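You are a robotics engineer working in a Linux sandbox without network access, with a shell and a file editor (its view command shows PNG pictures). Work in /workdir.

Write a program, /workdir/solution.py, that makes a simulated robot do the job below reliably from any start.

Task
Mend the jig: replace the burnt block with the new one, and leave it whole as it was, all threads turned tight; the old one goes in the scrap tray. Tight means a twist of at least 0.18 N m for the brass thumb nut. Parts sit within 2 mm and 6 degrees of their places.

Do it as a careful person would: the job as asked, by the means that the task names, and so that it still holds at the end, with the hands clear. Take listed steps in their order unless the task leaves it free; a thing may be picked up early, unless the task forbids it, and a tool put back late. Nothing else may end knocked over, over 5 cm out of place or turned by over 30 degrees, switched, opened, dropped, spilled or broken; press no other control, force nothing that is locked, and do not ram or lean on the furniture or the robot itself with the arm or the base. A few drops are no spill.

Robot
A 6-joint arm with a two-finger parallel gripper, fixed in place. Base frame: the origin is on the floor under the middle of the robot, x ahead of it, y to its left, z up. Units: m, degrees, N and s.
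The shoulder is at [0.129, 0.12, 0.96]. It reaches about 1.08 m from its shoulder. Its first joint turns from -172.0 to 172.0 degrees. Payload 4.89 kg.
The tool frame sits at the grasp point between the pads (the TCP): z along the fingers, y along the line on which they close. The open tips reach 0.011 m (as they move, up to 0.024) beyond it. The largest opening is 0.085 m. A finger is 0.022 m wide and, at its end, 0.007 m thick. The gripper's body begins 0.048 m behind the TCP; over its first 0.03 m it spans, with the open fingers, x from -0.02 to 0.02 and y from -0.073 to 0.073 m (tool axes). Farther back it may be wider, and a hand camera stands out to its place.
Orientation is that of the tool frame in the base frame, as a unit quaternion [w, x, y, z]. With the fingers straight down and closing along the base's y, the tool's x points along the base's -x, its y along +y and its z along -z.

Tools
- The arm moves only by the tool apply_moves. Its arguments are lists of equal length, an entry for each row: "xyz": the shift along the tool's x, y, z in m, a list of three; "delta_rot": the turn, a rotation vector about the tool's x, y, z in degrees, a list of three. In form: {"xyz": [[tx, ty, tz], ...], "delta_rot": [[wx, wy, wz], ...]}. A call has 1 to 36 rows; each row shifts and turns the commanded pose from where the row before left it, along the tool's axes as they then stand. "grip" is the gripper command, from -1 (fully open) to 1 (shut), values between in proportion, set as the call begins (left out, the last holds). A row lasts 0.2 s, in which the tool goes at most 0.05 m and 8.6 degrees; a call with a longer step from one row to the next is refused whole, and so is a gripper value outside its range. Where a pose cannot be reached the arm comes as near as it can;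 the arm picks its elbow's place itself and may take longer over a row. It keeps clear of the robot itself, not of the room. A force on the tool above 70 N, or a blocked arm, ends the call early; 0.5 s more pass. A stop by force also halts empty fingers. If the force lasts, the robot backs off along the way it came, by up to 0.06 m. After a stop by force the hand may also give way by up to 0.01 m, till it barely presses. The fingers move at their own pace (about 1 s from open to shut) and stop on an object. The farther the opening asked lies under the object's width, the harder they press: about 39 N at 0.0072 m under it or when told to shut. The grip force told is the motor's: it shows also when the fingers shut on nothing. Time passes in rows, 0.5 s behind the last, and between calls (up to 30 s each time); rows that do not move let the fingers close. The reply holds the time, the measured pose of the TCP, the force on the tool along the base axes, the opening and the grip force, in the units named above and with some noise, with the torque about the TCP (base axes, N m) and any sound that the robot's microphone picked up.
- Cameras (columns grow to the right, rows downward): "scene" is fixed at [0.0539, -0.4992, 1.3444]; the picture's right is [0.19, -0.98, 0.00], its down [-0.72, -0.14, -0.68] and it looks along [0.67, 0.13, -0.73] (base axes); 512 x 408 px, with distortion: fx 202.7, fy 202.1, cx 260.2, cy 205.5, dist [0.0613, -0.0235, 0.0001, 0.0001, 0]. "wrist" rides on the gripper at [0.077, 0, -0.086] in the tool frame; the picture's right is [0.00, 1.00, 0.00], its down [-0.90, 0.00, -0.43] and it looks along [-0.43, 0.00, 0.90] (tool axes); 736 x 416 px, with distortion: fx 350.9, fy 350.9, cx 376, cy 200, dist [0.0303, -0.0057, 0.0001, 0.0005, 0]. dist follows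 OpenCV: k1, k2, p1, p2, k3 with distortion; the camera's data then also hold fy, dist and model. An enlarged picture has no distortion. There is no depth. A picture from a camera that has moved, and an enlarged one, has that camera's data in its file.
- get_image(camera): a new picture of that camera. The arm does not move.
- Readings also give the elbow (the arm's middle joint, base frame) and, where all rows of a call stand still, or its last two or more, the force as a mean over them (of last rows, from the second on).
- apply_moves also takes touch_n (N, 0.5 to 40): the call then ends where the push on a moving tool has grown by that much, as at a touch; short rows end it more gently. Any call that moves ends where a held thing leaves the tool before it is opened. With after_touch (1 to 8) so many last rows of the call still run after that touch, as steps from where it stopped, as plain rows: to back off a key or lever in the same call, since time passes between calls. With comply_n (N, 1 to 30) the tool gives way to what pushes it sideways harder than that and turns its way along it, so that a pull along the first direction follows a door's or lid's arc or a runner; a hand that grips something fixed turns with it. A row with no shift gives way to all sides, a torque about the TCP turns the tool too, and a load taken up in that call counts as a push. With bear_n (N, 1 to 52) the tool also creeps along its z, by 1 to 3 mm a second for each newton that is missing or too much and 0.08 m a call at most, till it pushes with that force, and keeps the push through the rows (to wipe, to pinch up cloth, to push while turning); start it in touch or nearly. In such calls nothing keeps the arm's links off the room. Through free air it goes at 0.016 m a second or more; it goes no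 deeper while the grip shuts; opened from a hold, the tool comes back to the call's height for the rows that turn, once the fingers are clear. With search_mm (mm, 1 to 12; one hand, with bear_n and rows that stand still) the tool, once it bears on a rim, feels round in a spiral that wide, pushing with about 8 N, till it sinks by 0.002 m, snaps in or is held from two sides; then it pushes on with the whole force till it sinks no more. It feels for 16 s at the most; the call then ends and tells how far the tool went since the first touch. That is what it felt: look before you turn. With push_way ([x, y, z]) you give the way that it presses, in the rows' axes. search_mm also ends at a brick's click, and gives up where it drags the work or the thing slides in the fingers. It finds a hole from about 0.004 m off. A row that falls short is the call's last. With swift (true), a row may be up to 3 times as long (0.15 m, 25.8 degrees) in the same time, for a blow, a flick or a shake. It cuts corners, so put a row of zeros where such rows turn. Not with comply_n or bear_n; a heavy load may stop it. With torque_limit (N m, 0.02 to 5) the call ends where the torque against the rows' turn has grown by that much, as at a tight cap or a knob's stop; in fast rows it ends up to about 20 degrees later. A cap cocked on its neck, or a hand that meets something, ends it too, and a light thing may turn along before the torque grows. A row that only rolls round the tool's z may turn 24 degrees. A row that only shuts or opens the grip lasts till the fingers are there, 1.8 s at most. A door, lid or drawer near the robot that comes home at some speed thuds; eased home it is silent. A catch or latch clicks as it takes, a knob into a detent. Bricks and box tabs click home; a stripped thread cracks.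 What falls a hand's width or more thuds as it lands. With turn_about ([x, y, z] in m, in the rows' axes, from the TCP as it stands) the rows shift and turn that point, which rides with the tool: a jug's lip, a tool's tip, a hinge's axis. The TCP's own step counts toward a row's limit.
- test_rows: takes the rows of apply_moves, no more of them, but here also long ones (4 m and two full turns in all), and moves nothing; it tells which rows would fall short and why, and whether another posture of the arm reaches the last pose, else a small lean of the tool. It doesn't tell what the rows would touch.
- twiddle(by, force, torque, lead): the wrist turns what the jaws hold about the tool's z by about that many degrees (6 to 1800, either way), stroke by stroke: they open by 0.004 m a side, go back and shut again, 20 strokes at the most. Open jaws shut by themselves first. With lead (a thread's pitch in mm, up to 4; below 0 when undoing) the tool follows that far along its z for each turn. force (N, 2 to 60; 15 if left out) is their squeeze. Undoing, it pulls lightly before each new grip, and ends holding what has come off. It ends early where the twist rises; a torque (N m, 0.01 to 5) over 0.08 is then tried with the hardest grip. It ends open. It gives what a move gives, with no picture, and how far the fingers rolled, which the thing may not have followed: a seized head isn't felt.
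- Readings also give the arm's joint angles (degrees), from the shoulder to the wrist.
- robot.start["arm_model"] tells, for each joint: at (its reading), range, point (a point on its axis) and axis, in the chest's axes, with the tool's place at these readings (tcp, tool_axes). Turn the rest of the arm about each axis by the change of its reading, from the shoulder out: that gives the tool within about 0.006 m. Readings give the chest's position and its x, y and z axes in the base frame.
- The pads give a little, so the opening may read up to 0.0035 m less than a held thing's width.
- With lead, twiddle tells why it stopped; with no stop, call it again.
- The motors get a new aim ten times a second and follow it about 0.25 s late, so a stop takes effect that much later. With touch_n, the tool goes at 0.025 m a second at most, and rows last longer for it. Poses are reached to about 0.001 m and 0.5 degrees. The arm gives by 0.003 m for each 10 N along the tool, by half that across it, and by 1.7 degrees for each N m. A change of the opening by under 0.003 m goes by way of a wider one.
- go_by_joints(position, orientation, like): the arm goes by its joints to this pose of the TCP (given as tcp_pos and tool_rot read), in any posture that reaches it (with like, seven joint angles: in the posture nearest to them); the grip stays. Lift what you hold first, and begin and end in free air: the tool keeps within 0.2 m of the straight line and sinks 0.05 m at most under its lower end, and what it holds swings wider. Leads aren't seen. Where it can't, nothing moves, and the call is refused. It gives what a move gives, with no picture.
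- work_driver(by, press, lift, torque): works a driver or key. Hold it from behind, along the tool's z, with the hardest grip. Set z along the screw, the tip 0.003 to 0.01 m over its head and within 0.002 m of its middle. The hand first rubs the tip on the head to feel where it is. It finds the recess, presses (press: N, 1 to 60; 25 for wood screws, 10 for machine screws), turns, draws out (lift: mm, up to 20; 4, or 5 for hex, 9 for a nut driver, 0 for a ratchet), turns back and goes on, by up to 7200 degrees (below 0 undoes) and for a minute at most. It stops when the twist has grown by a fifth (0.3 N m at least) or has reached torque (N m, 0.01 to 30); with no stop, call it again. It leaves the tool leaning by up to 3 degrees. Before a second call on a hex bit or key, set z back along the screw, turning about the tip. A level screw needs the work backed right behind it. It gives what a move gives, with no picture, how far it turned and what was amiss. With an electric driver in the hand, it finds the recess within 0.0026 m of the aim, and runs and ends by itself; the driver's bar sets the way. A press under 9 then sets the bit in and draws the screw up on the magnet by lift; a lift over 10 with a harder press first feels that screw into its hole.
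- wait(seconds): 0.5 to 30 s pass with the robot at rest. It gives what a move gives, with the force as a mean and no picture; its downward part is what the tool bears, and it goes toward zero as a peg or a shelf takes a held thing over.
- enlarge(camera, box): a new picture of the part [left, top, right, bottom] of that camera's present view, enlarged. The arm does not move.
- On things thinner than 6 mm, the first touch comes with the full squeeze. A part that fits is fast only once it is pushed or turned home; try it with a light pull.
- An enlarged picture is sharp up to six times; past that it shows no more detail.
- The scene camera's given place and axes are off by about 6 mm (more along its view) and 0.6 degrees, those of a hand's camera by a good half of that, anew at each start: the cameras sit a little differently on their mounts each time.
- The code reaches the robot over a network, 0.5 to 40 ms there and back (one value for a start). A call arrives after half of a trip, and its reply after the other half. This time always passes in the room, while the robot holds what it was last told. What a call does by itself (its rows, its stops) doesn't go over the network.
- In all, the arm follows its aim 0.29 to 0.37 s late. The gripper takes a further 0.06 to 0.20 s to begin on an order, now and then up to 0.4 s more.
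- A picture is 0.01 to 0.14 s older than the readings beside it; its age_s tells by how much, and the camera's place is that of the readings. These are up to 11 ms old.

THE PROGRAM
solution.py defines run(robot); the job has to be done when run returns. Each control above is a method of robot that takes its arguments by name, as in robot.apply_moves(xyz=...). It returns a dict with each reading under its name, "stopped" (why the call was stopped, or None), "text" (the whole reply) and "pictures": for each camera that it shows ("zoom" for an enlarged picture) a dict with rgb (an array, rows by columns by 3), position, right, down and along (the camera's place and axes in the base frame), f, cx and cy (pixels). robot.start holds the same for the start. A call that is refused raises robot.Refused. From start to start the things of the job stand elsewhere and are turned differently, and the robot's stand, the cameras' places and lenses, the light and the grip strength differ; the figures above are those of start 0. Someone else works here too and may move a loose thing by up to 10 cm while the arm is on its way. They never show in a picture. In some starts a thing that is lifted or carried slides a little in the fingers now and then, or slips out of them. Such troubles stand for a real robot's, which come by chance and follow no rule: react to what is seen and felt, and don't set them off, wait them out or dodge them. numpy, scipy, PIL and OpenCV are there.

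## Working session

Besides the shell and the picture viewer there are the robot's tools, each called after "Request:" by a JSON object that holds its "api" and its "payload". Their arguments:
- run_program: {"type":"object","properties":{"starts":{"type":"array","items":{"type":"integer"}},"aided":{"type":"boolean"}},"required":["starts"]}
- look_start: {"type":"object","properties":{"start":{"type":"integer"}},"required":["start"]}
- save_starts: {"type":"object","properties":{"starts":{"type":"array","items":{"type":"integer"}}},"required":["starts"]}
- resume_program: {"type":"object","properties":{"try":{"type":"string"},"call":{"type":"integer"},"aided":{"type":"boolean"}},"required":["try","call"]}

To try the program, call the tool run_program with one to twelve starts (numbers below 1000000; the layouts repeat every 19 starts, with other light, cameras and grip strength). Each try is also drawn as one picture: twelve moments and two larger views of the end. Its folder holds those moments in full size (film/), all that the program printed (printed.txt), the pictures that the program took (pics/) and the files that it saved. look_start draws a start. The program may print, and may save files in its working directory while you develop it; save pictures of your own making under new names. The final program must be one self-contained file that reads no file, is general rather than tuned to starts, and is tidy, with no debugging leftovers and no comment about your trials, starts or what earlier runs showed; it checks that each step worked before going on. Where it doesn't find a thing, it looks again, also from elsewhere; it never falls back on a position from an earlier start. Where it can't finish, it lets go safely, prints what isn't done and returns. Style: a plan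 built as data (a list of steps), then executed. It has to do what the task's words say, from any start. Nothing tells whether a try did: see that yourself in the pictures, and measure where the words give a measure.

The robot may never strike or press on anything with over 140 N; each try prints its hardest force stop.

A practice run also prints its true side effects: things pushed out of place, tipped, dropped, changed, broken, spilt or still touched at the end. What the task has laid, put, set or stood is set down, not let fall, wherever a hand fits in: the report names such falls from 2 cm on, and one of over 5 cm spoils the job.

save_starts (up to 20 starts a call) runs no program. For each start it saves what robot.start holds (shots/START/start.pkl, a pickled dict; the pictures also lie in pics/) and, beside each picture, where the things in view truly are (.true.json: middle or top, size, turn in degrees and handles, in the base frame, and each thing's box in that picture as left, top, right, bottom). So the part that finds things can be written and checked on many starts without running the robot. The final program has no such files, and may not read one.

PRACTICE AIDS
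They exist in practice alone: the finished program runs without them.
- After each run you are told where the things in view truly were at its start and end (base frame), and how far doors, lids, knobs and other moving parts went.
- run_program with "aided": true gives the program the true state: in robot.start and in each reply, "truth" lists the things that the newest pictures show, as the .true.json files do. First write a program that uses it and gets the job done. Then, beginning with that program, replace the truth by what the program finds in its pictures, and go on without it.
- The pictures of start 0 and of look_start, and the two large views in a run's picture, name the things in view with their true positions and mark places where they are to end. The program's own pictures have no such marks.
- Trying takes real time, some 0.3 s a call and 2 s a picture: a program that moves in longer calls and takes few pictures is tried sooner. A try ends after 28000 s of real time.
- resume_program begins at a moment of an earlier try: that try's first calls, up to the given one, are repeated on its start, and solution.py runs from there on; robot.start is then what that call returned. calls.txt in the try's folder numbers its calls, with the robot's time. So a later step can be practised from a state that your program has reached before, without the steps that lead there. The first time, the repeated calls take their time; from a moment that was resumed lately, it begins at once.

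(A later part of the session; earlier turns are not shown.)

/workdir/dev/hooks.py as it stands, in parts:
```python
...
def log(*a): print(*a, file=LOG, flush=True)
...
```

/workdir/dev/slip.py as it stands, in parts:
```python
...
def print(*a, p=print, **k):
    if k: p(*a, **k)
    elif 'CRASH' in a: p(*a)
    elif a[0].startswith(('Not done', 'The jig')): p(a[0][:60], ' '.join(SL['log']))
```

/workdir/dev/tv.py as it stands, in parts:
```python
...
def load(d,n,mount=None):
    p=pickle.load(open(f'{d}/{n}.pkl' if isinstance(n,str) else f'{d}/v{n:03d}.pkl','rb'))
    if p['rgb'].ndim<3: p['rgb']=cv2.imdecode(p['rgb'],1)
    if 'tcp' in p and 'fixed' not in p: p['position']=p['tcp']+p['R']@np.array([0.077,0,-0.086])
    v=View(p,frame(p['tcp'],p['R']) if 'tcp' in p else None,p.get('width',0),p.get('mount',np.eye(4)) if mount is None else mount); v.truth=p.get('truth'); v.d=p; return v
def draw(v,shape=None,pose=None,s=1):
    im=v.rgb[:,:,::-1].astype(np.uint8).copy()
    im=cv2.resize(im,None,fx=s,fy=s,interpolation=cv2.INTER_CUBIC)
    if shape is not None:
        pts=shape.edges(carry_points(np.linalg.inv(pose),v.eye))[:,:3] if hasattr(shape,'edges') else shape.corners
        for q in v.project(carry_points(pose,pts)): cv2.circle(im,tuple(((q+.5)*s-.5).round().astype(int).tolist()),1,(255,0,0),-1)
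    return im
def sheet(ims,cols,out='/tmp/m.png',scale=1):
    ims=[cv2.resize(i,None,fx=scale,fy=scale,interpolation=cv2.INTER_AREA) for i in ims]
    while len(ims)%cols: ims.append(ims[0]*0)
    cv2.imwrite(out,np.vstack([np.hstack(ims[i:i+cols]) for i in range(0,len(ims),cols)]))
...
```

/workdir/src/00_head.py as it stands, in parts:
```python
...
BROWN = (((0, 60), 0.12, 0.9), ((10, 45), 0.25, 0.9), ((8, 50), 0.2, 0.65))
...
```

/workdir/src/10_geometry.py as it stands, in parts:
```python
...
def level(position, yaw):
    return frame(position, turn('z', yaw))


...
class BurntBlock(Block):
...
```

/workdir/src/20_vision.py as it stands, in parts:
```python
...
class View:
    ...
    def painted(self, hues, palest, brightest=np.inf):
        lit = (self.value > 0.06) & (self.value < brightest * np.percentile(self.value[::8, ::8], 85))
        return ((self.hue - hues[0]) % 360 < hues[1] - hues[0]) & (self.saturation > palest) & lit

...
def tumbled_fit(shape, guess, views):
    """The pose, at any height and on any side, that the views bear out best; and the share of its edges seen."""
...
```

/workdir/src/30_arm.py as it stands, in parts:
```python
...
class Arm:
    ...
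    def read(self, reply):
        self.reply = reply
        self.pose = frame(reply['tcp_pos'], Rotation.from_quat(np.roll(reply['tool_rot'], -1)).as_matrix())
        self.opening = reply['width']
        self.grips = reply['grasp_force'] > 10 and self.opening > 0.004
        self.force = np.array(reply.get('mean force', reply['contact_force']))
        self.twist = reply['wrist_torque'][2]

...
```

```bash
cd /workdir; cat src/45_hand.py src/50_plan.py
```

```text
# ---------------------------------------------------------------- handling the parts

class Handler(Bench):
    """Picks parts up however they lie, sets them down and fits them."""

    def grasps(self, part):
        """Ways to take the part as (cost, tool pose, the part's width between the fingers, their opening).

        A part that lies aslant is taken by its faces or, with the hand less aslant, by its edges."""
        shape, pose = part.shape, part.pose
        for line, side, kept in itertools.product(shape.closings, (1, -1), (1, 0.5, 0)):
            normal = side * pose[:3, :3] @ line
            slant = math.degrees(math.asin(np.clip(normal[2], -1, 1)))
            slope, askew = abs(kept * slant), abs((1 - kept) * slant)
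            plumb = turn('z', yaw_of(normal[:, None]) - 90) @ turn('x', kept * slant) @ turn('y', 180)
            spread = shape.corners @ pose[:3, :3].T @ plumb[:, 1]
            width, sunk = np.ptp(spread), np.ptp(spread) / 2 * math.sin(math.radians(askew))
            if slope > 40 or (kept < 1 and not 5 < askew < 40) or width > np.ptp(shape.corners @ line) + 0.007:
                continue
            shifts = {share * (shape.size[0] - shape.size[1]) * (abs(line[0]) < 0.5) for share in (0, 0.25, -0.25, 0.5, -0.5)}
            up = plumb.T @ pose[:3, 2]
            tumble = math.degrees(math.atan2(-up[0], -up[2])) if abs(up[1]) < 0.7 else 0.0
            for lean in {float(np.clip(tumble, LEANS[0], 45)), LEANS[0], -12, 0, 15, 30, 45}:
                centred = frame(pose[:3, 3] + plumb[:, 1] * (spread.max() + spread.min()) / 2, plumb @ turn('y', lean))
                grip = centred[:3, :3].T @ pose[:3, :3]
                left = tilt_of(fingers_down(0, righting_lean(grip)) @ grip)
                usual = abs(width - shape.size[1]) < 0.001 and abs(tumble - lean) < 1
                effort = left + 0.3 * abs(lean) + slope + 2 * askew + 0.03 * abs(self.arm.wrist_turn(centred))
                for shift, shallow, slack in itertools.product(shifts, (0, 0.003, 0.006), (0.016, 0.008)):
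                    cost = effort + 30 * (not usual or shift != 0) + 200 * abs(shift) + 3000 * shallow + 10 * (slack < 0.01)
                    tool = frame(shift * pose[:3, 0]) @ centred @ frame((0, 0, sunk - shape.grip_height - shallow))
                    yield cost, tool, width, width + slack

    def best_grasp(self, part):
        """The cheapest grasp that keeps clear of everything and is unlike any that failed; or None."""
        boxes = self.obstacles(part, BENCH_ZONE, LEAFLET_ZONE)
        for _, tool, width, opening in sorted(self.grasps(part), key=lambda grasp: grasp[0]):
            failed = any(apart(tool, old) < 0.008 and abs(tool[:3, 1] @ old[:3, 1]) > 0.98 for old in self.bumps)
            hand = carry_points(tool, np.vstack([hand_points(width), hand_points(opening)]))
            if not failed and clearance(hand, boxes) > 0.0005 and self.arm.can_take(tool):
                return tool, width, opening
        return None

    def slide_clear(self, part):
        """Press lightly on the part with shut fingers and slide it away from what hems it in."""
        boxes, body = self.obstacles(part, LEAFLET_ZONE), carry_points(part.pose, part.body) + UP * 0.003
        yaw = max(range(0, 360, 20), key=lambda yaw: sum(clearance(body + far * way(yaw), boxes) for far in (0.01, 0.03)))
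        middle = part.pose[:3, 3]
        tool = frame(middle + UP * tip_reach(0), fingers_down(self.arm.easiest(yaw + 90, middle)))
        self.go(raised(tool, body[:, 2].max() - middle[2] + 0.01), 0)
        part.lost, self.bumps = True, []
        if self.arm.feel(tool, 4):
            self.arm.move(raised(self.arm.aim, -0.0015))
            self.arm.feel(frame(0.03 * way(yaw)) @ self.arm.aim, 20, 0.004)
        self.rise()

    def grasp(self, part):
        """Take the part as it lies and lift it, looking on the way in case it has been moved."""
        if not part.seated:
            self.find(part)
        chosen = self.best_grasp(part)
        if chosen is None:
            self.slide_clear(part)
            raise Trouble(f'there was no room to take the {part.name}')
        tool, width, opening = chosen
        self.bumps.append(tool)  # until it has proved good
        self.go(tool @ frame((0, 0, -0.035)), min(FULL_OPENING, width + 0.028))
        expected = part.pose
        if not part.seated and not self.confirm(part, self.arm.look(), expected):
            raise Trouble(f'the {part.name} has been moved')
        tool = frame(part.pose[:3, 3] - expected[:3, 3]) @ tool
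        self.arm.move(tool @ frame((0, 0, -0.028)), opening)
        part.seated = False
        if self.arm.feel(tool, 6, 0.004):
            part.lost = True
            raise Trouble(f'the fingers met something on their way to the {part.name}')
        self.arm.set_opening(0)
        if not -0.008 < self.arm.opening - width < 0.003:
            raise Trouble(f'the fingers have missed the {part.name}')
        self.bumps.pop()
        self.take(part)
        if self.arm.feel(raised(self.arm.aim, 0.028), 30, 0.004):
            self.held, part.seated = None, True
            raise Trouble(f'the {part.name} is stuck')
        self.check_hold(part)

    def take(self, part):
        self.held, part.seated = part, False
        part.grip = np.linalg.inv(self.arm.aim) @ part.pose

    def pick_up(self, part):
        """Get the part square into the fingers, if need be by standing it upright on the bench first."""
        for _ in range(5):
            if self.held is not part:
                self.grasp(part)
            if part.sits_square() and self.examine(part):
                return
            self.put(part, self.free_spot(part))
        raise Trouble(f'the {part.name} cannot be stood upright')

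    def examine(self, part):
        """Measure how a part that was taken square sits in the fingers. Returns whether it still is square."""
        view = self.arm.look()
        self.check_hold(part)
        if part.shape is not Plate:
            view = self.arm.look_closer(view, part.corners)
        reverse = part.shape is Plate and part.grip[0, 0] < 0
        guess = self.arm.pose @ frame(part.grip[:3, 3] * (1, 0, 1), turn('x', 180) @ turn('z', 180 * reverse))
        pose, share, _ = fit_edges(part.shape, guess, [view], (1, 0.4, 3, 0.3, 2, 0.3), reaches=(5, 3, 2, 1, 0.6))
        if share > 0.45:
            part.pose, part.grip = pose, np.linalg.inv(self.arm.pose) @ pose
        return share > 0.45 and part.sits_square()

    def let_go(self):
        self.arm.set_opening(min(FULL_OPENING, self.arm.opening + 0.014))
        self.held = None
        self.rise()

    def put(self, part, place):
        """Set the held part down on the level place, as nearly upright as the hand can turn it."""
        hand, boxes = hand_points(self.arm.opening), self.obstacles(part, BENCH_ZONE, LEAFLET_ZONE)
        points = np.vstack([hand, carry_points(part.grip, part.shape.corners)])
        choices = []
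        for share, turned in itertools.product((1, 0.6, 0), sorted(range(-150, 181, 30), key=abs)):
            heading = self.arm.easiest(yaw_of(place), place[:3, 3]) + turned
            rotation = fingers_down(heading, share * np.array(righting_lean(part.grip)))
            middle = rotation @ part.grip[:3, 3]
            tool = frame(place[:3, 3] - (middle[0], middle[1], (points @ rotation[2]).min()), rotation)
            choices.append((-min(0.005, clearance(carry_points(raised(tool, 0.01), hand), boxes)), tool))
        choices.sort(key=lambda choice: choice[0])
        tool = next((tool for _, tool in choices if self.arm.can_take(tool)), choices[0][1])
        self.go(raised(tool, 0.02))
        touched = self.arm.feel(raised(tool, -0.012), 3)
        self.check_hold(part)
        if not touched or self.arm.pose[2, 3] - tool[2, 3] > 0.014:
            self.bumps.append(place)
            raise Trouble(f'the place for the {part.name} is not level and clear')
        self.let_go()
        upright = at_height(level(part.pose[:3, 3], yaw_of(part.pose)), place[2, 3] + part.shape.size[2] / 2)
        if tilt_of(part.pose) > 10 or not self.confirm(part, self.arm.look(), upright):
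            part.lost = True

    def insert(self, part, place):
        """Lower the part into its place; wherever it catches, look and set it right sideways."""
        lead, force, slack = part.shape.fitting
        self.go(raised(place @ np.linalg.inv(part.grip), lead + 0.006))
        for attempt in range(12):
            if not self.examine(part):
                raise Trouble(f'the {part.name} has turned in the fingers')
            if part.pose[2, 3] - place[2, 3] < slack:
                return
            dither = 0.0003 * (attempt // 3) * way(137 * attempt)
            correction = frame(dither) @ place @ np.linalg.inv(part.pose)
            above = at_height(correction @ self.arm.aim, self.arm.aim[2, 3] + 0.0005)
            self.arm.move(above)
            self.arm.feel(raised(above, place[2, 3] - part.pose[2, 3] - 0.006), force * (1 + attempt / 12))
        raise Trouble(f'the {part.name} does not go into its place')

    def regroup(self):
        """After trouble: see whether a part is still held, free the fingers if not, and rise."""
        self.arm.rest()
        part = self.held
        if part and not self.arm.grips:
            part.pose, part.lost, self.held = self.arm.pose @ part.grip, True, None
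        if not self.held:
            self.arm.set_opening(min(FULL_OPENING, self.arm.opening + 0.01))
        self.rise()


# ---------------------------------------------------------------- the steps

STROKE = 240.0  # of the wrist in one go at a nut
STROKE_RISE = THREAD_PITCH * STROKE / 360
NUT_GRIP, NUT_FREE = 0.018, 0.036  # openings that squeeze a nut and that leave it free
SNUG_TWIST = 0.15
TIGHT_TWIST = 0.25  # N m: the 0.18 that are asked for, and a margin for noise and the finger tips' rubbing


class Job(Handler):
    def straddle(self, nut, wrist_turn, height):
        """Bring the open fingers down round a nut on its stud."""
        position = nut.home[:3, 3] + UP * (Nut.grip_height + height)
        tool = frame(position, fingers_down(self.arm.neutral(position) + wrist_turn))
        self.go(raised(tool, 0.03), NUT_FREE + 0.004)
        if self.arm.feel(tool, 12, 0.004):
            raise Trouble(f'the fingers met something on their way to the {nut.name}')

    def stroke(self, nut, degrees, **options):
        """Grip the nut and turn it, following its thread. Returns whether a twist that was asked for ended the turn."""
        stopped = self.arm.roll(degrees, THREAD_PITCH * degrees / 360, NUT_GRIP, **options)
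        if not self.arm.grips or self.arm.opening < 2 * NUT_RADIUS - 0.005:
            nut.seated, nut.lost = False, True
            raise Trouble(f'the {nut.name} is not on its stud')
        return stopped

    def swing_back(self, nut, wrist_turn, height):
        rise = nut.home[2, 3] + Nut.grip_height + height - self.arm.aim[2, 3]
        self.arm.roll(wrist_turn - self.arm.wrist_turn(self.arm.aim), rise, NUT_FREE)

    def comes_away(self, nut):
        """Pull lightly at the gripped nut; if it is off its thread, it is now held."""
        if self.arm.feel(raised(self.arm.aim, 0.006), 4):
            return False
        nut.pose = level(nut.home[:3, 3] + UP * (THREAD_LENGTH + 0.006), heading_and_lean(self.arm.aim[:3, :3])[0])
        self.take(nut)
        return True

    def unscrew(self, nut):
        self.straddle(nut, -STROKE / 2, 0)
        for count in range(1, 16):
            self.stroke(nut, STROKE)
            if self.comes_away(nut):
                return
            self.swing_back(nut, -STROKE / 2, min(count * STROKE_RISE, THREAD_LENGTH))
        raise Trouble(f'the {nut.name} does not come off')

    def lay_aside(self, name):
        part = self.parts[name]
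        if part.shape is Nut and part.seated:
            self.unscrew(part)
        if self.held is not part:
            self.grasp(part)
        self.put(part, self.free_spot(part))
        if part.lost:
            self.find(part)
        if apart(part.pose, self.jig) < 0.08:
            raise Trouble(f'the {name} is still on the jig')

    def is_scrapped(self, part):
        tray = self.parts['tray']
        self.find(tray)
        if not self.confirm(part, self.arm.look(), part.pose):
            self.search(part)
        inside = np.abs(carry_points(np.linalg.inv(tray.pose), part.pose[:3, 3]))
        return bool(np.all(inside < np.array(TRAY_SIZE) / 2 - (0.01, 0.01, 0)))

    def scrap(self, name):
        part, tray = self.parts[name], self.parts['tray']
        if self.held is not part:
            self.grasp(part)
        self.find(tray)
        self.put(part, raised(tray.pose, TRAY_FLOOR - TRAY_SIZE[2] / 2))
        if not self.is_scrapped(part):
            raise Trouble(f'the {name} is not in the tray')

    def fit(self, name):
        part = self.parts[name]
        self.pick_up(part)
        self.insert(part, part.home)
        self.let_go()
        if not self.confirm(part, self.arm.look(), part.pose, (1, 1, 1, 0.3, 0.3, 2)) or not part.is_home():
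            part.lost = True
            raise Trouble(f'the {name} does not sit in its place')
        part.seated = True

    def start_thread(self, nut):
        self.pick_up(nut)
        place = nut.home[:3, 3] + UP * THREAD_LENGTH
        self.insert(nut, level(place, self.arm.neutral(place) + STROKE / 2))
        self.arm.move(raised(self.arm.aim, -0.001))
        self.stroke(nut, -STROKE, rate=15)
        self.held, nut.seated = None, True
        self.swing_back(nut, STROKE / 2, THREAD_LENGTH - 2 * STROKE_RISE)
        self.stroke(nut, -STROKE, rate=15)
        if self.comes_away(nut):
            raise Trouble(f'the {nut.name} has not caught its thread')
        self.let_go()

    def is_down(self, nut):
        view = self.look_from(self.over(nut.home, 0, self.arm.neutral(nut.home[:3, 3])))
        return self.confirm(nut, view, nut.home, (0.3, 0.3, 3, 0.1, 0.1, 1)) and nut.is_home()

    def screw_on(self, name):
        nut = self.parts[name]
        if not nut.seated:
            self.start_thread(nut)
        self.straddle(nut, STROKE / 2, STROKE_RISE)
        for _ in range(14):
            snug = self.stroke(nut, -STROKE, rate=15, torque_limit=SNUG_TWIST)
            at_once = self.arm.wrist_turn(self.arm.aim) > STROKE / 2 - 60
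            if snug and at_once:
                break
            self.swing_back(nut, STROKE / 2, STROKE_RISE)
        self.let_go()
        if not self.is_down(nut):
            raise Trouble(f'the {name} is not down on the plate')

    def tighten(self, name):
        """With the finger tips on the plate for the best grip, turn till the nut bears more than the twist asked for."""
        nut = self.parts[name]
        self.straddle(nut, 75, -0.0028)
        for count in range(6):
            self.arm.set_opening(0)
            self.arm.roll(-100, rate=20)
            twists = []
            for _ in range(8):
                self.arm.roll(-5)
                twists.append(self.arm.twist)
            if count >= 1 and sorted(twists)[-2] > TIGHT_TWIST:
                self.let_go()
                print(f'The {name} bears a twist of {sorted(twists)[-2]:.2f} N m.')
                return
            self.swing_back(nut, 75, -0.0028)
        raise Trouble(f'the {name} does not get tight')

    def inspect(self):
        plate, burnt = self.parts['plate'], self.parts['burnt block']
        for name in ('near nut', 'far nut'):
            if not self.is_down(self.parts[name]):
                raise Trouble(f'the {name} is not down on the plate')
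        plate.pose, share, _ = fit_edges(ClampedPlate, self.jig, [self.look_from(self.stand(*MEASURING[1][1]))],
                                         (2, 2, 1, 0.1, 0.1, 3))
        if share < Plate.match or not plate.is_home():
            raise Trouble('the plate is not in its place')
        if self.held is burnt or not self.is_scrapped(burnt):
            self.scrap(burnt.name)

    def stand_clear(self):
        """Set down whatever is still held, and take the open hand up and away from the jig."""
        if self.held:
            self.put(self.held, self.free_spot(self.held))
        self.rise()
        if self.parts:
            self.go(self.stand(*OVERVIEWS[1]), FULL_OPENING)


# ---------------------------------------------------------------- the plan

PLAN = [
    ('find the jig', Job.find_jig),
    ('measure the jig', Job.measure_jig),
    ('find the new block and the scrap tray', Job.survey, 'new block', 'tray'),
    ('take off the near nut', Job.lay_aside, 'near nut'),
    ('take off the far nut', Job.lay_aside, 'far nut'),
    ('take off the plate', Job.lay_aside, 'plate'),
    ('put the burnt block in the scrap tray', Job.scrap, 'burnt block'),
    ('fit the new block', Job.fit, 'new block'),
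    ('put the plate back', Job.fit, 'plate'),
    ('screw on the near nut', Job.screw_on, 'near nut'),
    ('screw on the far nut', Job.screw_on, 'far nut'),
    ('tighten the near nut', Job.tighten, 'near nut'),
    ('tighten the far nut', Job.tighten, 'far nut'),
    ('check the mended jig and the tray', Job.inspect),
]
ATTEMPTS = 10


def carry_out(job, action, *arguments):
    """Do a step, beginning it again after trouble. Returns whether it was done."""
    for attempt in range(ATTEMPTS):
        try:
            if attempt:
                job.regroup()
            action(job, *arguments)
            return True
        except (Trouble, job.robot.Refused) as trouble:
            print(f'Trouble: {trouble}.')
    return False


def run(robot):
    job, steps = Job(robot), list(PLAN)
    while steps and carry_out(job, *steps[0][1:]):
        steps.pop(0)
    if steps:
        carry_out(job, Job.regroup)
    carry_out(job, Job.stand_clear)
    print('Not done: ' + '; '.join(step[0] for step in steps) + '.' if steps else 'The jig is mended.')
```

```bash
cd /workdir; cat dev/build.sh dev/hooks.py dev/full.py dev/slip.py dev/tv.py dev/sum.sh dev/nuts.py; ls runs | tail -20
```

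```text
#!/bin/bash
cd /workdir; cat src/* "$@" > solution.py; python3 -m pyflakes solution.py 2>/dev/null | head; python3 -c "import ast;ast.parse(open('solution.py').read())"

import pickle, sys, time
np.set_printoptions(precision=2, suppress=True, linewidth=200)
LOG = open('log.txt', 'w'); COUNT = [0]; TRUTH = [None]
def log(*a): print(*a, file=LOG, flush=True)
def mvec(m): return np.r_[m[:3,3]*1000,Rotation.from_matrix(m[:3,:3]).as_rotvec(degrees=True)]
def callers():
    f, names = sys._getframe(2), []
    while f and f.f_code.co_name != 'run':
        if not f.f_code.co_name.startswith(('_', '<')): names.append(f.f_code.co_name)
        f = f.f_back
    return '.'.join(names[::-1][-3:])
class Spy:
    def __init__(s, r): s.r = r; s.start = r.start; s.Refused = r.Refused; s.n = 0
    def __getattr__(s, k):
        def call(**kw):
            o = getattr(s.r, k)(**kw); s.n += 1
            if 'truth' in o: TRUTH[0] = o['truth']['things'] if isinstance(o['truth'], dict) else o['truth']
            if 'tcp_pos' in o:
                R = Rotation.from_quat(np.roll(o['tool_rot'], -1)).as_matrix(); h, l = heading_and_lean(R)
                known = ('t:', 'tcp_pos', 'tool_rot', 'contact_force', 'mean force', 'wrist_torque', 'width', 'grasp_force', 'joint', 'elbow', 'chest', 'truth')
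                log('%d t%.0f %s r%d p%s h%.1f l%s F%s T%s w%.1f g%.0f %s' % (s.n, o['t'], callers(), len(kw.get('xyz', [])), np.array(o['tcp_pos']) * 1e3, h, l.round(1), np.round(o.get('mean force', o['contact_force']), 1), np.array(o['wrist_torque']), o['width'] * 1e3, o['grasp_force'],
                    ' | '.join(x[:200].replace("the force on the tool changed by as much as was asked; the commanded pose now lies on the row's line, as far along as the tool got", 'TOUCH') for x in o['text'].split('\n') if x and not x.startswith(known))))
            return o
        return call
def _view_of(self, picture, old=Arm.view_of):
    v = old(self, picture); COUNT[0] += 1; v.n = COUNT[0]
    d = dict(picture); d.update(position=v.given[:3, 3], fixed=True, tcp=self.pose[:3, 3], R=self.pose[:3, :3], width=self.opening, mount=self.mount, truth=TRUTH[0], tag=callers(), aim=self.aim)
    if JOB:
        j = JOB[0]; d.update(jig=j.jig, held=j.held and j.held.name, parts={k: (p.pose, p.grip, p.seated) for k, p in j.parts.items()})
    d['rgb'] = cv2.imencode('.png', d['rgb'])[1]
    pickle.dump(d, open('v%03d.pkl' % v.n, 'wb')); log('   view', v.n, callers())
    return v
Arm.view_of = _view_of
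JOB = []
def _init(self, robot, old=Job.__init__):
    JOB.append(self); old(self, robot)
Job.__init__ = _init
def _fit_edges(shape, pose, views, *a, old=fit_edges, **k):
    r = old(shape, pose, views, *a, **k); log('   edges', shape.__name__, 'at', r[0][:3, 3] * 1e3, 'yaw %.1f' % yaw_of(r[0]), 'moved', mvec(np.linalg.inv(pose) @ r[0]), 'share %.2f' % r[1]); return r
fit_edges = _fit_edges
_run = run
def _carry_out(job, action, *args, old=carry_out):
    log('STEP', action.__name__, args); return old(job, action, *args)
carry_out = _carry_out
def _trouble(self, text):
    Exception.__init__(self, text); log('TROUBLE', text)
Trouble.__init__ = _trouble
def run(robot):
    try: _run(Spy(robot))
    except Exception:
        import traceback; t = traceback.format_exc(); log(t); print('CRASH', t[-300:])
def tr(job, part):
    key = {'plate': 'plate', 'new block': 'new block', 'burnt block': 'burnt'}.get(part.name, 'nut')
    T = [t for t in TRUTH[0] or [] if key in t['name']]
    if not T: return None
    t = min(T, key=lambda t: np.linalg.norm(np.array(t['centre']) - part.pose[:3, 3]))
    return t
def _study(self, part, guess, old=Bench.study):
    r = old(self, part, guess); t = tr(self, part)
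    log('STUDY', part.name, 'view', COUNT[0], r, 'guess', guess[:3, 3] * 1e3, 'got', part.pose[:3, 3] * 1e3, 'tilt %.0f' % tilt_of(part.pose), 'true', t and (t['centre'], t['tilt'], t['foot_top_z'])); return r
Bench.study = _study
SL = dict(n=0, step=0, rng=None, log=[])
def _follow(self, waypoints, opening=None, old=Arm.follow, **options):
    j = JOB[0]
    if SL['rng'] is None and j.parts: SL['rng'] = np.random.default_rng(int(abs(j.jig[0, 3] * 1e9)) % 1000000)
    dist = np.linalg.norm(waypoints[-1][:3, 3] - self.aim[:3, 3]) if len(waypoints) else 0
    if j.held and options in ({}, {'touch_n': 10}, {'touch_n': 30}) and opening is None and dist > 0.012 and SL['n'] < 5 and SL['step'] < 1 and SL['rng'].random() < (0.4 if dist > 0.06 else 0.12):
        SL['n'] += 1; SL['step'] += 1; name = j.held.name
        start = self.aim; k = int(SL['rng'].integers(0, len(waypoints)))
        if k: old(self, waypoints[:k], **options)
        try: old(self, waypoints[k:k + 2] + [waypoints[min(k + 1, len(waypoints) - 1)]] * 2, self.opening + 0.012, **options)
        except Trouble: pass
        log('DROP', name, 'view', COUNT[0], 't', round(self.reply['t'])); SL['log'].append(name[-5:])
        raise Trouble('dropped')
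    return old(self, waypoints, opening, **options)
Arm.follow = _follow
def _co(job, action, *args, old=carry_out):
    SL['step'] = 0; t0 = job.arm.reply['t']; r = old(job, action, *args)
    if SL['step'] or not r: log('RESULT', action.__name__, args, r, '%ds' % (job.arm.reply['t'] - t0)); SL['log'].append('%s %ds' % ('ok' if r else 'FAIL', job.arm.reply['t'] - t0))
    return r
carry_out = _co
def print(*a, p=print, **k):
    if k: p(*a, **k)
    elif 'CRASH' in a: p(*a)
    elif a[0].startswith(('Not done', 'The jig')): p(a[0][:60], ' '.join(SL['log']))
import pickle,glob,time,sys
exec(''.join(open(f).read() for f in sorted(glob.glob('src/*'))))
np.set_printoptions(precision=2,suppress=True,linewidth=200)
def load(d,n,mount=None):
    p=pickle.load(open(f'{d}/{n}.pkl' if isinstance(n,str) else f'{d}/v{n:03d}.pkl','rb'))
    if p['rgb'].ndim<3: p['rgb']=cv2.imdecode(p['rgb'],1)
    if 'tcp' in p and 'fixed' not in p: p['position']=p['tcp']+p['R']@np.array([0.077,0,-0.086])
    v=View(p,frame(p['tcp'],p['R']) if 'tcp' in p else None,p.get('width',0),p.get('mount',np.eye(4)) if mount is None else mount); v.truth=p.get('truth'); v.d=p; return v
def draw(v,shape=None,pose=None,s=1):
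    im=v.rgb[:,:,::-1].astype(np.uint8).copy()
    im=cv2.resize(im,None,fx=s,fy=s,interpolation=cv2.INTER_CUBIC)
    if shape is not None:
        pts=shape.edges(carry_points(np.linalg.inv(pose),v.eye))[:,:3] if hasattr(shape,'edges') else shape.corners
        for q in v.project(carry_points(pose,pts)): cv2.circle(im,tuple(((q+.5)*s-.5).round().astype(int).tolist()),1,(255,0,0),-1)
    return im
def sheet(ims,cols,out='/tmp/m.png',scale=1):
    ims=[cv2.resize(i,None,fx=scale,fy=scale,interpolation=cv2.INTER_AREA) for i in ims]
    while len(ims)%cols: ims.append(ims[0]*0)
    cv2.imwrite(out,np.vstack([np.hstack(ims[i:i+cols]) for i in range(0,len(ims),cols)]))
def label(im,t): cv2.putText(im,str(t),(4,22),0,0.7,(255,0,255),2); return im
def mvec(m): return np.r_[m[:3,3]*1000,Rotation.from_matrix(m[:3,:3]).as_rotvec(degrees=True)]
def fakejob(jig,mount=np.eye(4)):
    j=Job.__new__(Job); j.arm=Arm.__new__(Arm); j.arm.foot=np.array([0.06,0,0.96]); j.arm.mount=mount; j.held=None; j.overviews=[]; j.parts={}; j.bumps=[]; j.arm.can_take=lambda p: np.linalg.norm((p[:3,3]-0.24*p[:3,2]-j.arm.foot)[:2])<0.89 and abs(j.arm.wrist_turn(p))<150; j.adopt(jig); return j
#!/bin/bash
for d in "$@"; do echo "== $d"; grep -E "^(DROP|STUDY|TROUBLE|RESULT|Traceback)" $d/log.txt | sed -E 's/guess \[[^]]*\] //; s/ +/ /g; s/\.[0-9][0-9]? / /g' | cut -c1-${W:-170}; done
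exec(open('dev/tv.py').read())
import re, ast
from multiprocessing import Pool
cases=[]; seen=set()
for d in sorted(glob.glob('runs/024_*')+glob.glob('runs/02[7-9]_*')+glob.glob('runs/03*')):
    for l in open(d+'/log.txt'):
        m=re.match(r'STUDY \w+ nut view (\d+) (\w+) guess \[(.*?)\].* true (.*)',l)
        if m:
            g=np.array(m[3].split(),float)/1e3; t=ast.literal_eval(m[4]); key=(d,tuple((g/0.02).round()),t and t[1])
            if key not in seen: seen.add(key); cases.append((d,int(m[1]),g,t))
cases+=[('runs/026_start100',35,np.array([.65,-.405,.77]),([.650,-.403,.764],90)),('runs/026_start100',139,np.array([.65,-.405,.77]),([.650,-.403,.764],90)),('runs/026_start100',26,np.array([.535,-.408,.77]),([.536,-.409,.757],180))]
def one(c):
    d,n,g,t=c; vs=[load(d,k) for k in (n-4,n-2,n)]
    pose,share=tumbled_fit(Nut,level(g,0),vs)
    real=t and np.linalg.norm(np.array(t[0][:2])-g[:2])<0.05
    return (bool(real),'%s v%d share %.2f tilt %.0f/%s err %s'%(d[5:],n,share,tilt_of(pose),t and t[1],((pose[:3,3]-t[0])*1e3).round(0) if real else ''),share)
with Pool(8) as p: R=p.map(one,cases)
for r in R:
    if r[0] and (r[2]<0.8 or '-a' in sys.argv): print(r[1])
print('real',sum(r[0] for r in R),'false shares',sorted(round(r[2],2) for r in R if not r[0])[-8:])
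027_start2
027_start3
027_start4
027_start5
027_start6
027_start7
027_start8
027_start9
028_start0
028_start13
028_start14
028_start15
028_start16
028_start17
028_start18
028_start2
028_start5
028_start6
028_start8
028_start9
```

```bash
cd /workdir; cat > dev/blocks.py <<'EOF'
exec(open('dev/tv.py').read())
import re, ast
from multiprocessing import Pool
if len(sys.argv)>1: BurntBlock.colours=eval(sys.argv[1])
cases=[]; seen=set()
for d in sorted(glob.glob('runs/024_*')+glob.glob('runs/02[7-9]_*')+glob.glob('runs/03*')):
    for l in open(d+'/log.txt'):
        m=re.match(r'STUDY (\w+) block view (\d+) (\w+) guess \[(.*?)\].* true (.*)',l)
        if m:
            g=np.array(m[4].split(),float)/1e3; t=ast.literal_eval(m[5]); key=(d,m[1],tuple((g/0.02).round()),t and t[1])
            if key not in seen: seen.add(key); cases.append((d,int(m[2]),g,m[1]))
def one(c):
    d,n,g,name=c; vs=[load(d,k) for k in (n-4,n-2,n)]
    T=[t for t in vs[-1].truth or [] if 'block' in t['name'] or 'burnt' in t['name']]
    T=[t for t in T if np.linalg.norm(np.array(t['centre'][:2])-g[:2])<0.035]
    what=('burnt' if 'burnt' in T[0]['name'] else 'new') if T else 'none'
    out=[]
    for sh in (BurntBlock,Block):
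        pose,share=tumbled_fit(sh,level(g,0),vs); out.append((share,np.linalg.norm(pose[:3,3]-T[0]['centre'])*1e3 if T else -1))
    return what,d[5:],n,out
with Pool(2) as p: R=p.map(one,cases)
for w in ('burnt','new','none'):
    print(w,'as burnt',' '.join('%.2f'%r[3][0][0] for r in R if r[0]==w))
    print(w,'as new  ',' '.join('%.2f'%r[3][1][0] for r in R if r[0]==w))
print([(r[1],r[2],round(r[3][0][0],2)) for r in R if (r[0]=='burnt')!=(r[3][0][0]>0.5)])
EOF
time python3 dev/blocks.py
```

```text
burnt as burnt 0.91 0.81 0.59 0.82 0.94 0.83 0.94 0.82 0.85 0.58
burnt as new   0.00 0.00 0.00 0.14 0.00 0.00 0.00 0.00 0.00 0.23
new as burnt 0.26 0.00 0.00 0.00 0.10 0.00 0.00 0.00 0.11 0.00 0.00 0.00 0.25 0.00 0.12 0.10 0.17 0.11 0.00 0.29 0.56 0.00 0.00 0.00 0.00 0.00 0.00 0.00
new as new   0.78 0.74 0.90 0.95 0.69 0.79 0.89 0.96 0.79 0.82 0.83 0.78 0.82 0.90 0.91 0.79 0.81 0.72 0.91 0.90 0.58 0.76 0.74 0.79 0.77 0.62 0.89 0.84
none as burnt 0.28 0.09 0.11 0.10 0.00 0.45 0.00 0.00 0.00
none as new   0.20 0.19 0.21 0.20 0.24 0.19 0.00 0.00 0.00
[('027_start8', 51, 0.56)]
real	8m27.252s
user	16m1.984s
sys	0m3.861s
```

```bash
cd /workdir; cat > /tmp/a.py <<'EOF'
exec(open('dev/tv.py').read())
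d='runs/027_start8'
vs=[load(d,k) for k in (47,49,51)]
ims=[]
for v in vs:
    im=draw(v); ims.append(cv2.resize(im,(360,300)))
for c in BROWN[:1]:
  for v in vs:
    m=v.painted(*c); im=draw(v); im[m]=(255,0,255); ims.append(cv2.resize(im,(360,300)))
    print(np.percentile(v.value,[50,85,95,99]))
sheet(ims,3)
EOF
python3 /tmp/a.py; grep -n "STUDY" runs/027_start8/log.txt | cut -c1-200
```

```text
[0.5  0.61 0.65 0.75]
[0.49 0.58 0.59 0.61]
[0.52 0.58 0.6  0.66]
162:STUDY plate view 26 True guess [ 379.08 -439.85  770.52] got [ 381.36 -443.01  755.52] tilt 0 true ([0.382, -0.442, 0.755], 0, [0.75, 0.76])
219:STUDY burnt block view 38 False guess [ 445.39 -596.16  770.52] got [ 473.91 -590.88  819.11] tilt 0 true ([0.441, -0.596, 0.766], 90, [0.754, 0.778])
238:STUDY burnt block view 44 False guess [ 575.32 -427.47  770.52] got [ 473.91 -590.88  819.11] tilt 0 true ([0.441, -0.596, 0.766], 90, [0.754, 0.778])
260:STUDY burnt block view 51 False guess [ 518.76 -375.12  770.52] got [ 473.91 -590.88  819.11] tilt 0 true ([0.441, -0.596, 0.766], 90, [0.754, 0.778])
288:STUDY burnt block view 60 False guess [ 645.21 -407.09  770.52] got [ 473.91 -590.88  819.11] tilt 0 true ([0.441, -0.596, 0.766], 90, [0.754, 0.778])
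322:STUDY burnt block view 70 True guess [ 445.79 -596.42  770.52] got [ 446.7  -595.53  765.06] tilt 89 true ([0.441, -0.596, 0.766], 90, [0.754, 0.778])
363:STUDY burnt block view 83 False guess [ 446.05 -595.93  770.52] got [ 446.7  -595.53  765.06] tilt 89 true ([0.441, -0.596, 0.766], 90, [0.754, 0.778])
382:STUDY burnt block view 89 False guess [ 574.95 -427.68  770.52] got [ 446.7  -595.53  765.06] tilt 89 true ([0.441, -0.596, 0.766], 90, [0.754, 0.778])
423:STUDY burnt block view 104 False guess [ 645.06 -407.1   770.52] got [ 446.7  -595.53  765.06] tilt 89 true ([0.441, -0.596, 0.766], 90, [0.754, 0.778])
447:STUDY burnt block view 112 False guess [ 517.72 -374.51  770.52] got [ 446.7  -595.53  765.06] tilt 89 true ([0.441, -0.596, 0.766], 90, [0.754, 0.778])
495:STUDY burnt block view 129 False guess [ 446.42 -595.92  770.52] got [ 446.7  -595.53  765.06] tilt 89 true ([0.441, -0.596, 0.766], 90, [0.754, 0.778])
514:STUDY burnt block view 135 False guess [ 575.09 -427.63  770.52] got [ 446.7  -595.53  765.06] tilt 89 true ([0.441, -0.596, 0.766], 90, [0.754, 0.778])
553:STUDY burnt block view 149 False guess [ 645.   -407.09  770.52] got [ 446.7  -595.53  765.06] tilt 89 true ([0.441, -0.596, 0.766], 90, [0.754, 0.778])
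577:STUDY burnt block view 157 False guess [ 517.71 -374.53  770.52] got [ 446.7  -595.53  765.06] tilt 89 true ([0.441, -0.596, 0.766], 90, [0.754, 0.778])
629:STUDY burnt block view 176 True guess [ 446.07 -595.8   770.52] got [ 446.46 -595.5   765.28] tilt 89 true ([0.441, -0.596, 0.766], 90, [0.754, 0.778])
670:STUDY burnt block view 189 False guess [ 446.24 -595.72  770.52] got [ 446.46 -595.5   765.28] tilt 89 true ([0.441, -0.596, 0.766], 90, [0.754, 0.778])
689:STUDY burnt block view 195 False guess [ 575.19 -427.51  770.52] got [ 446.46 -595.5   765.28] tilt 89 true ([0.441, -0.596, 0.766], 90, [0.754, 0.778])
715:STUDY burnt block view 204 False guess [ 518.86 -375.73  770.52] got [ 446.46 -595.5   765.28] tilt 89 true ([0.441, -0.596, 0.766], 90, [0.754, 0.778])
747:STUDY burnt block view 215 False guess [ 645.33 -406.88  770.52] got [ 446.46 -595.5   765.28] tilt 89 true ([0.441, -0.596, 0.766], 90, [0.754, 0.778])
798:STUDY burnt block view 233 False guess [ 445.65 -596.08  770.52] got [ 446.46 -595.5   765.28] tilt 89 true ([0.441, -0.596, 0.766], 90, [0.754, 0.778])
817:STUDY burnt block view 239 False guess [ 574.52 -427.48  770.52] got [ 446.46 -595.5   765.28] tilt 89 true ([0.441, -0.596, 0.766], 90, [0.754, 0.778])
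843:STUDY burnt block view 248 False guess [ 518.94 -376.04  770.52] got [ 446.46 -595.5   765.28] tilt 89 true ([0.441, -0.596, 0.766], 90, [0.754, 0.778])
875:STUDY burnt block view 259 False guess [ 644.96 -407.56  770.52] got [ 446.46 -595.5   765.28] tilt 89 true ([0.441, -0.596, 0.766], 90, [0.754, 0.778])
```

View /tmp/m.png

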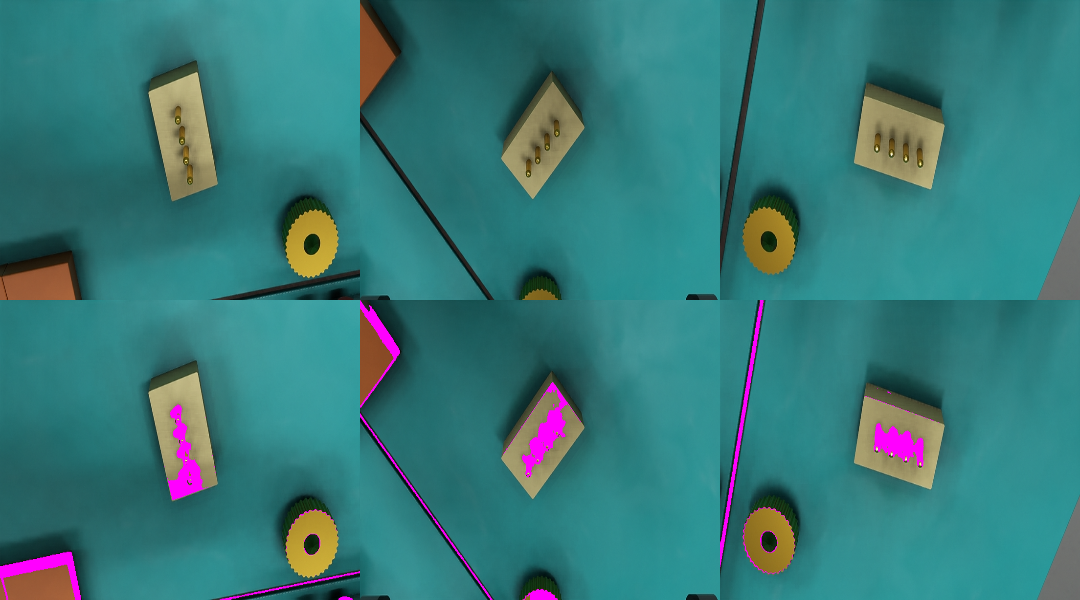

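```bash
cd /workdir; dev/build.sh dev/hooks.py dev/full.py dev/slip.py; wc -l solution.py; df -h /workdir | tail -1
```

```text
1396 solution.py
/dev/vda        252G  7.0G   75G   9% /
```

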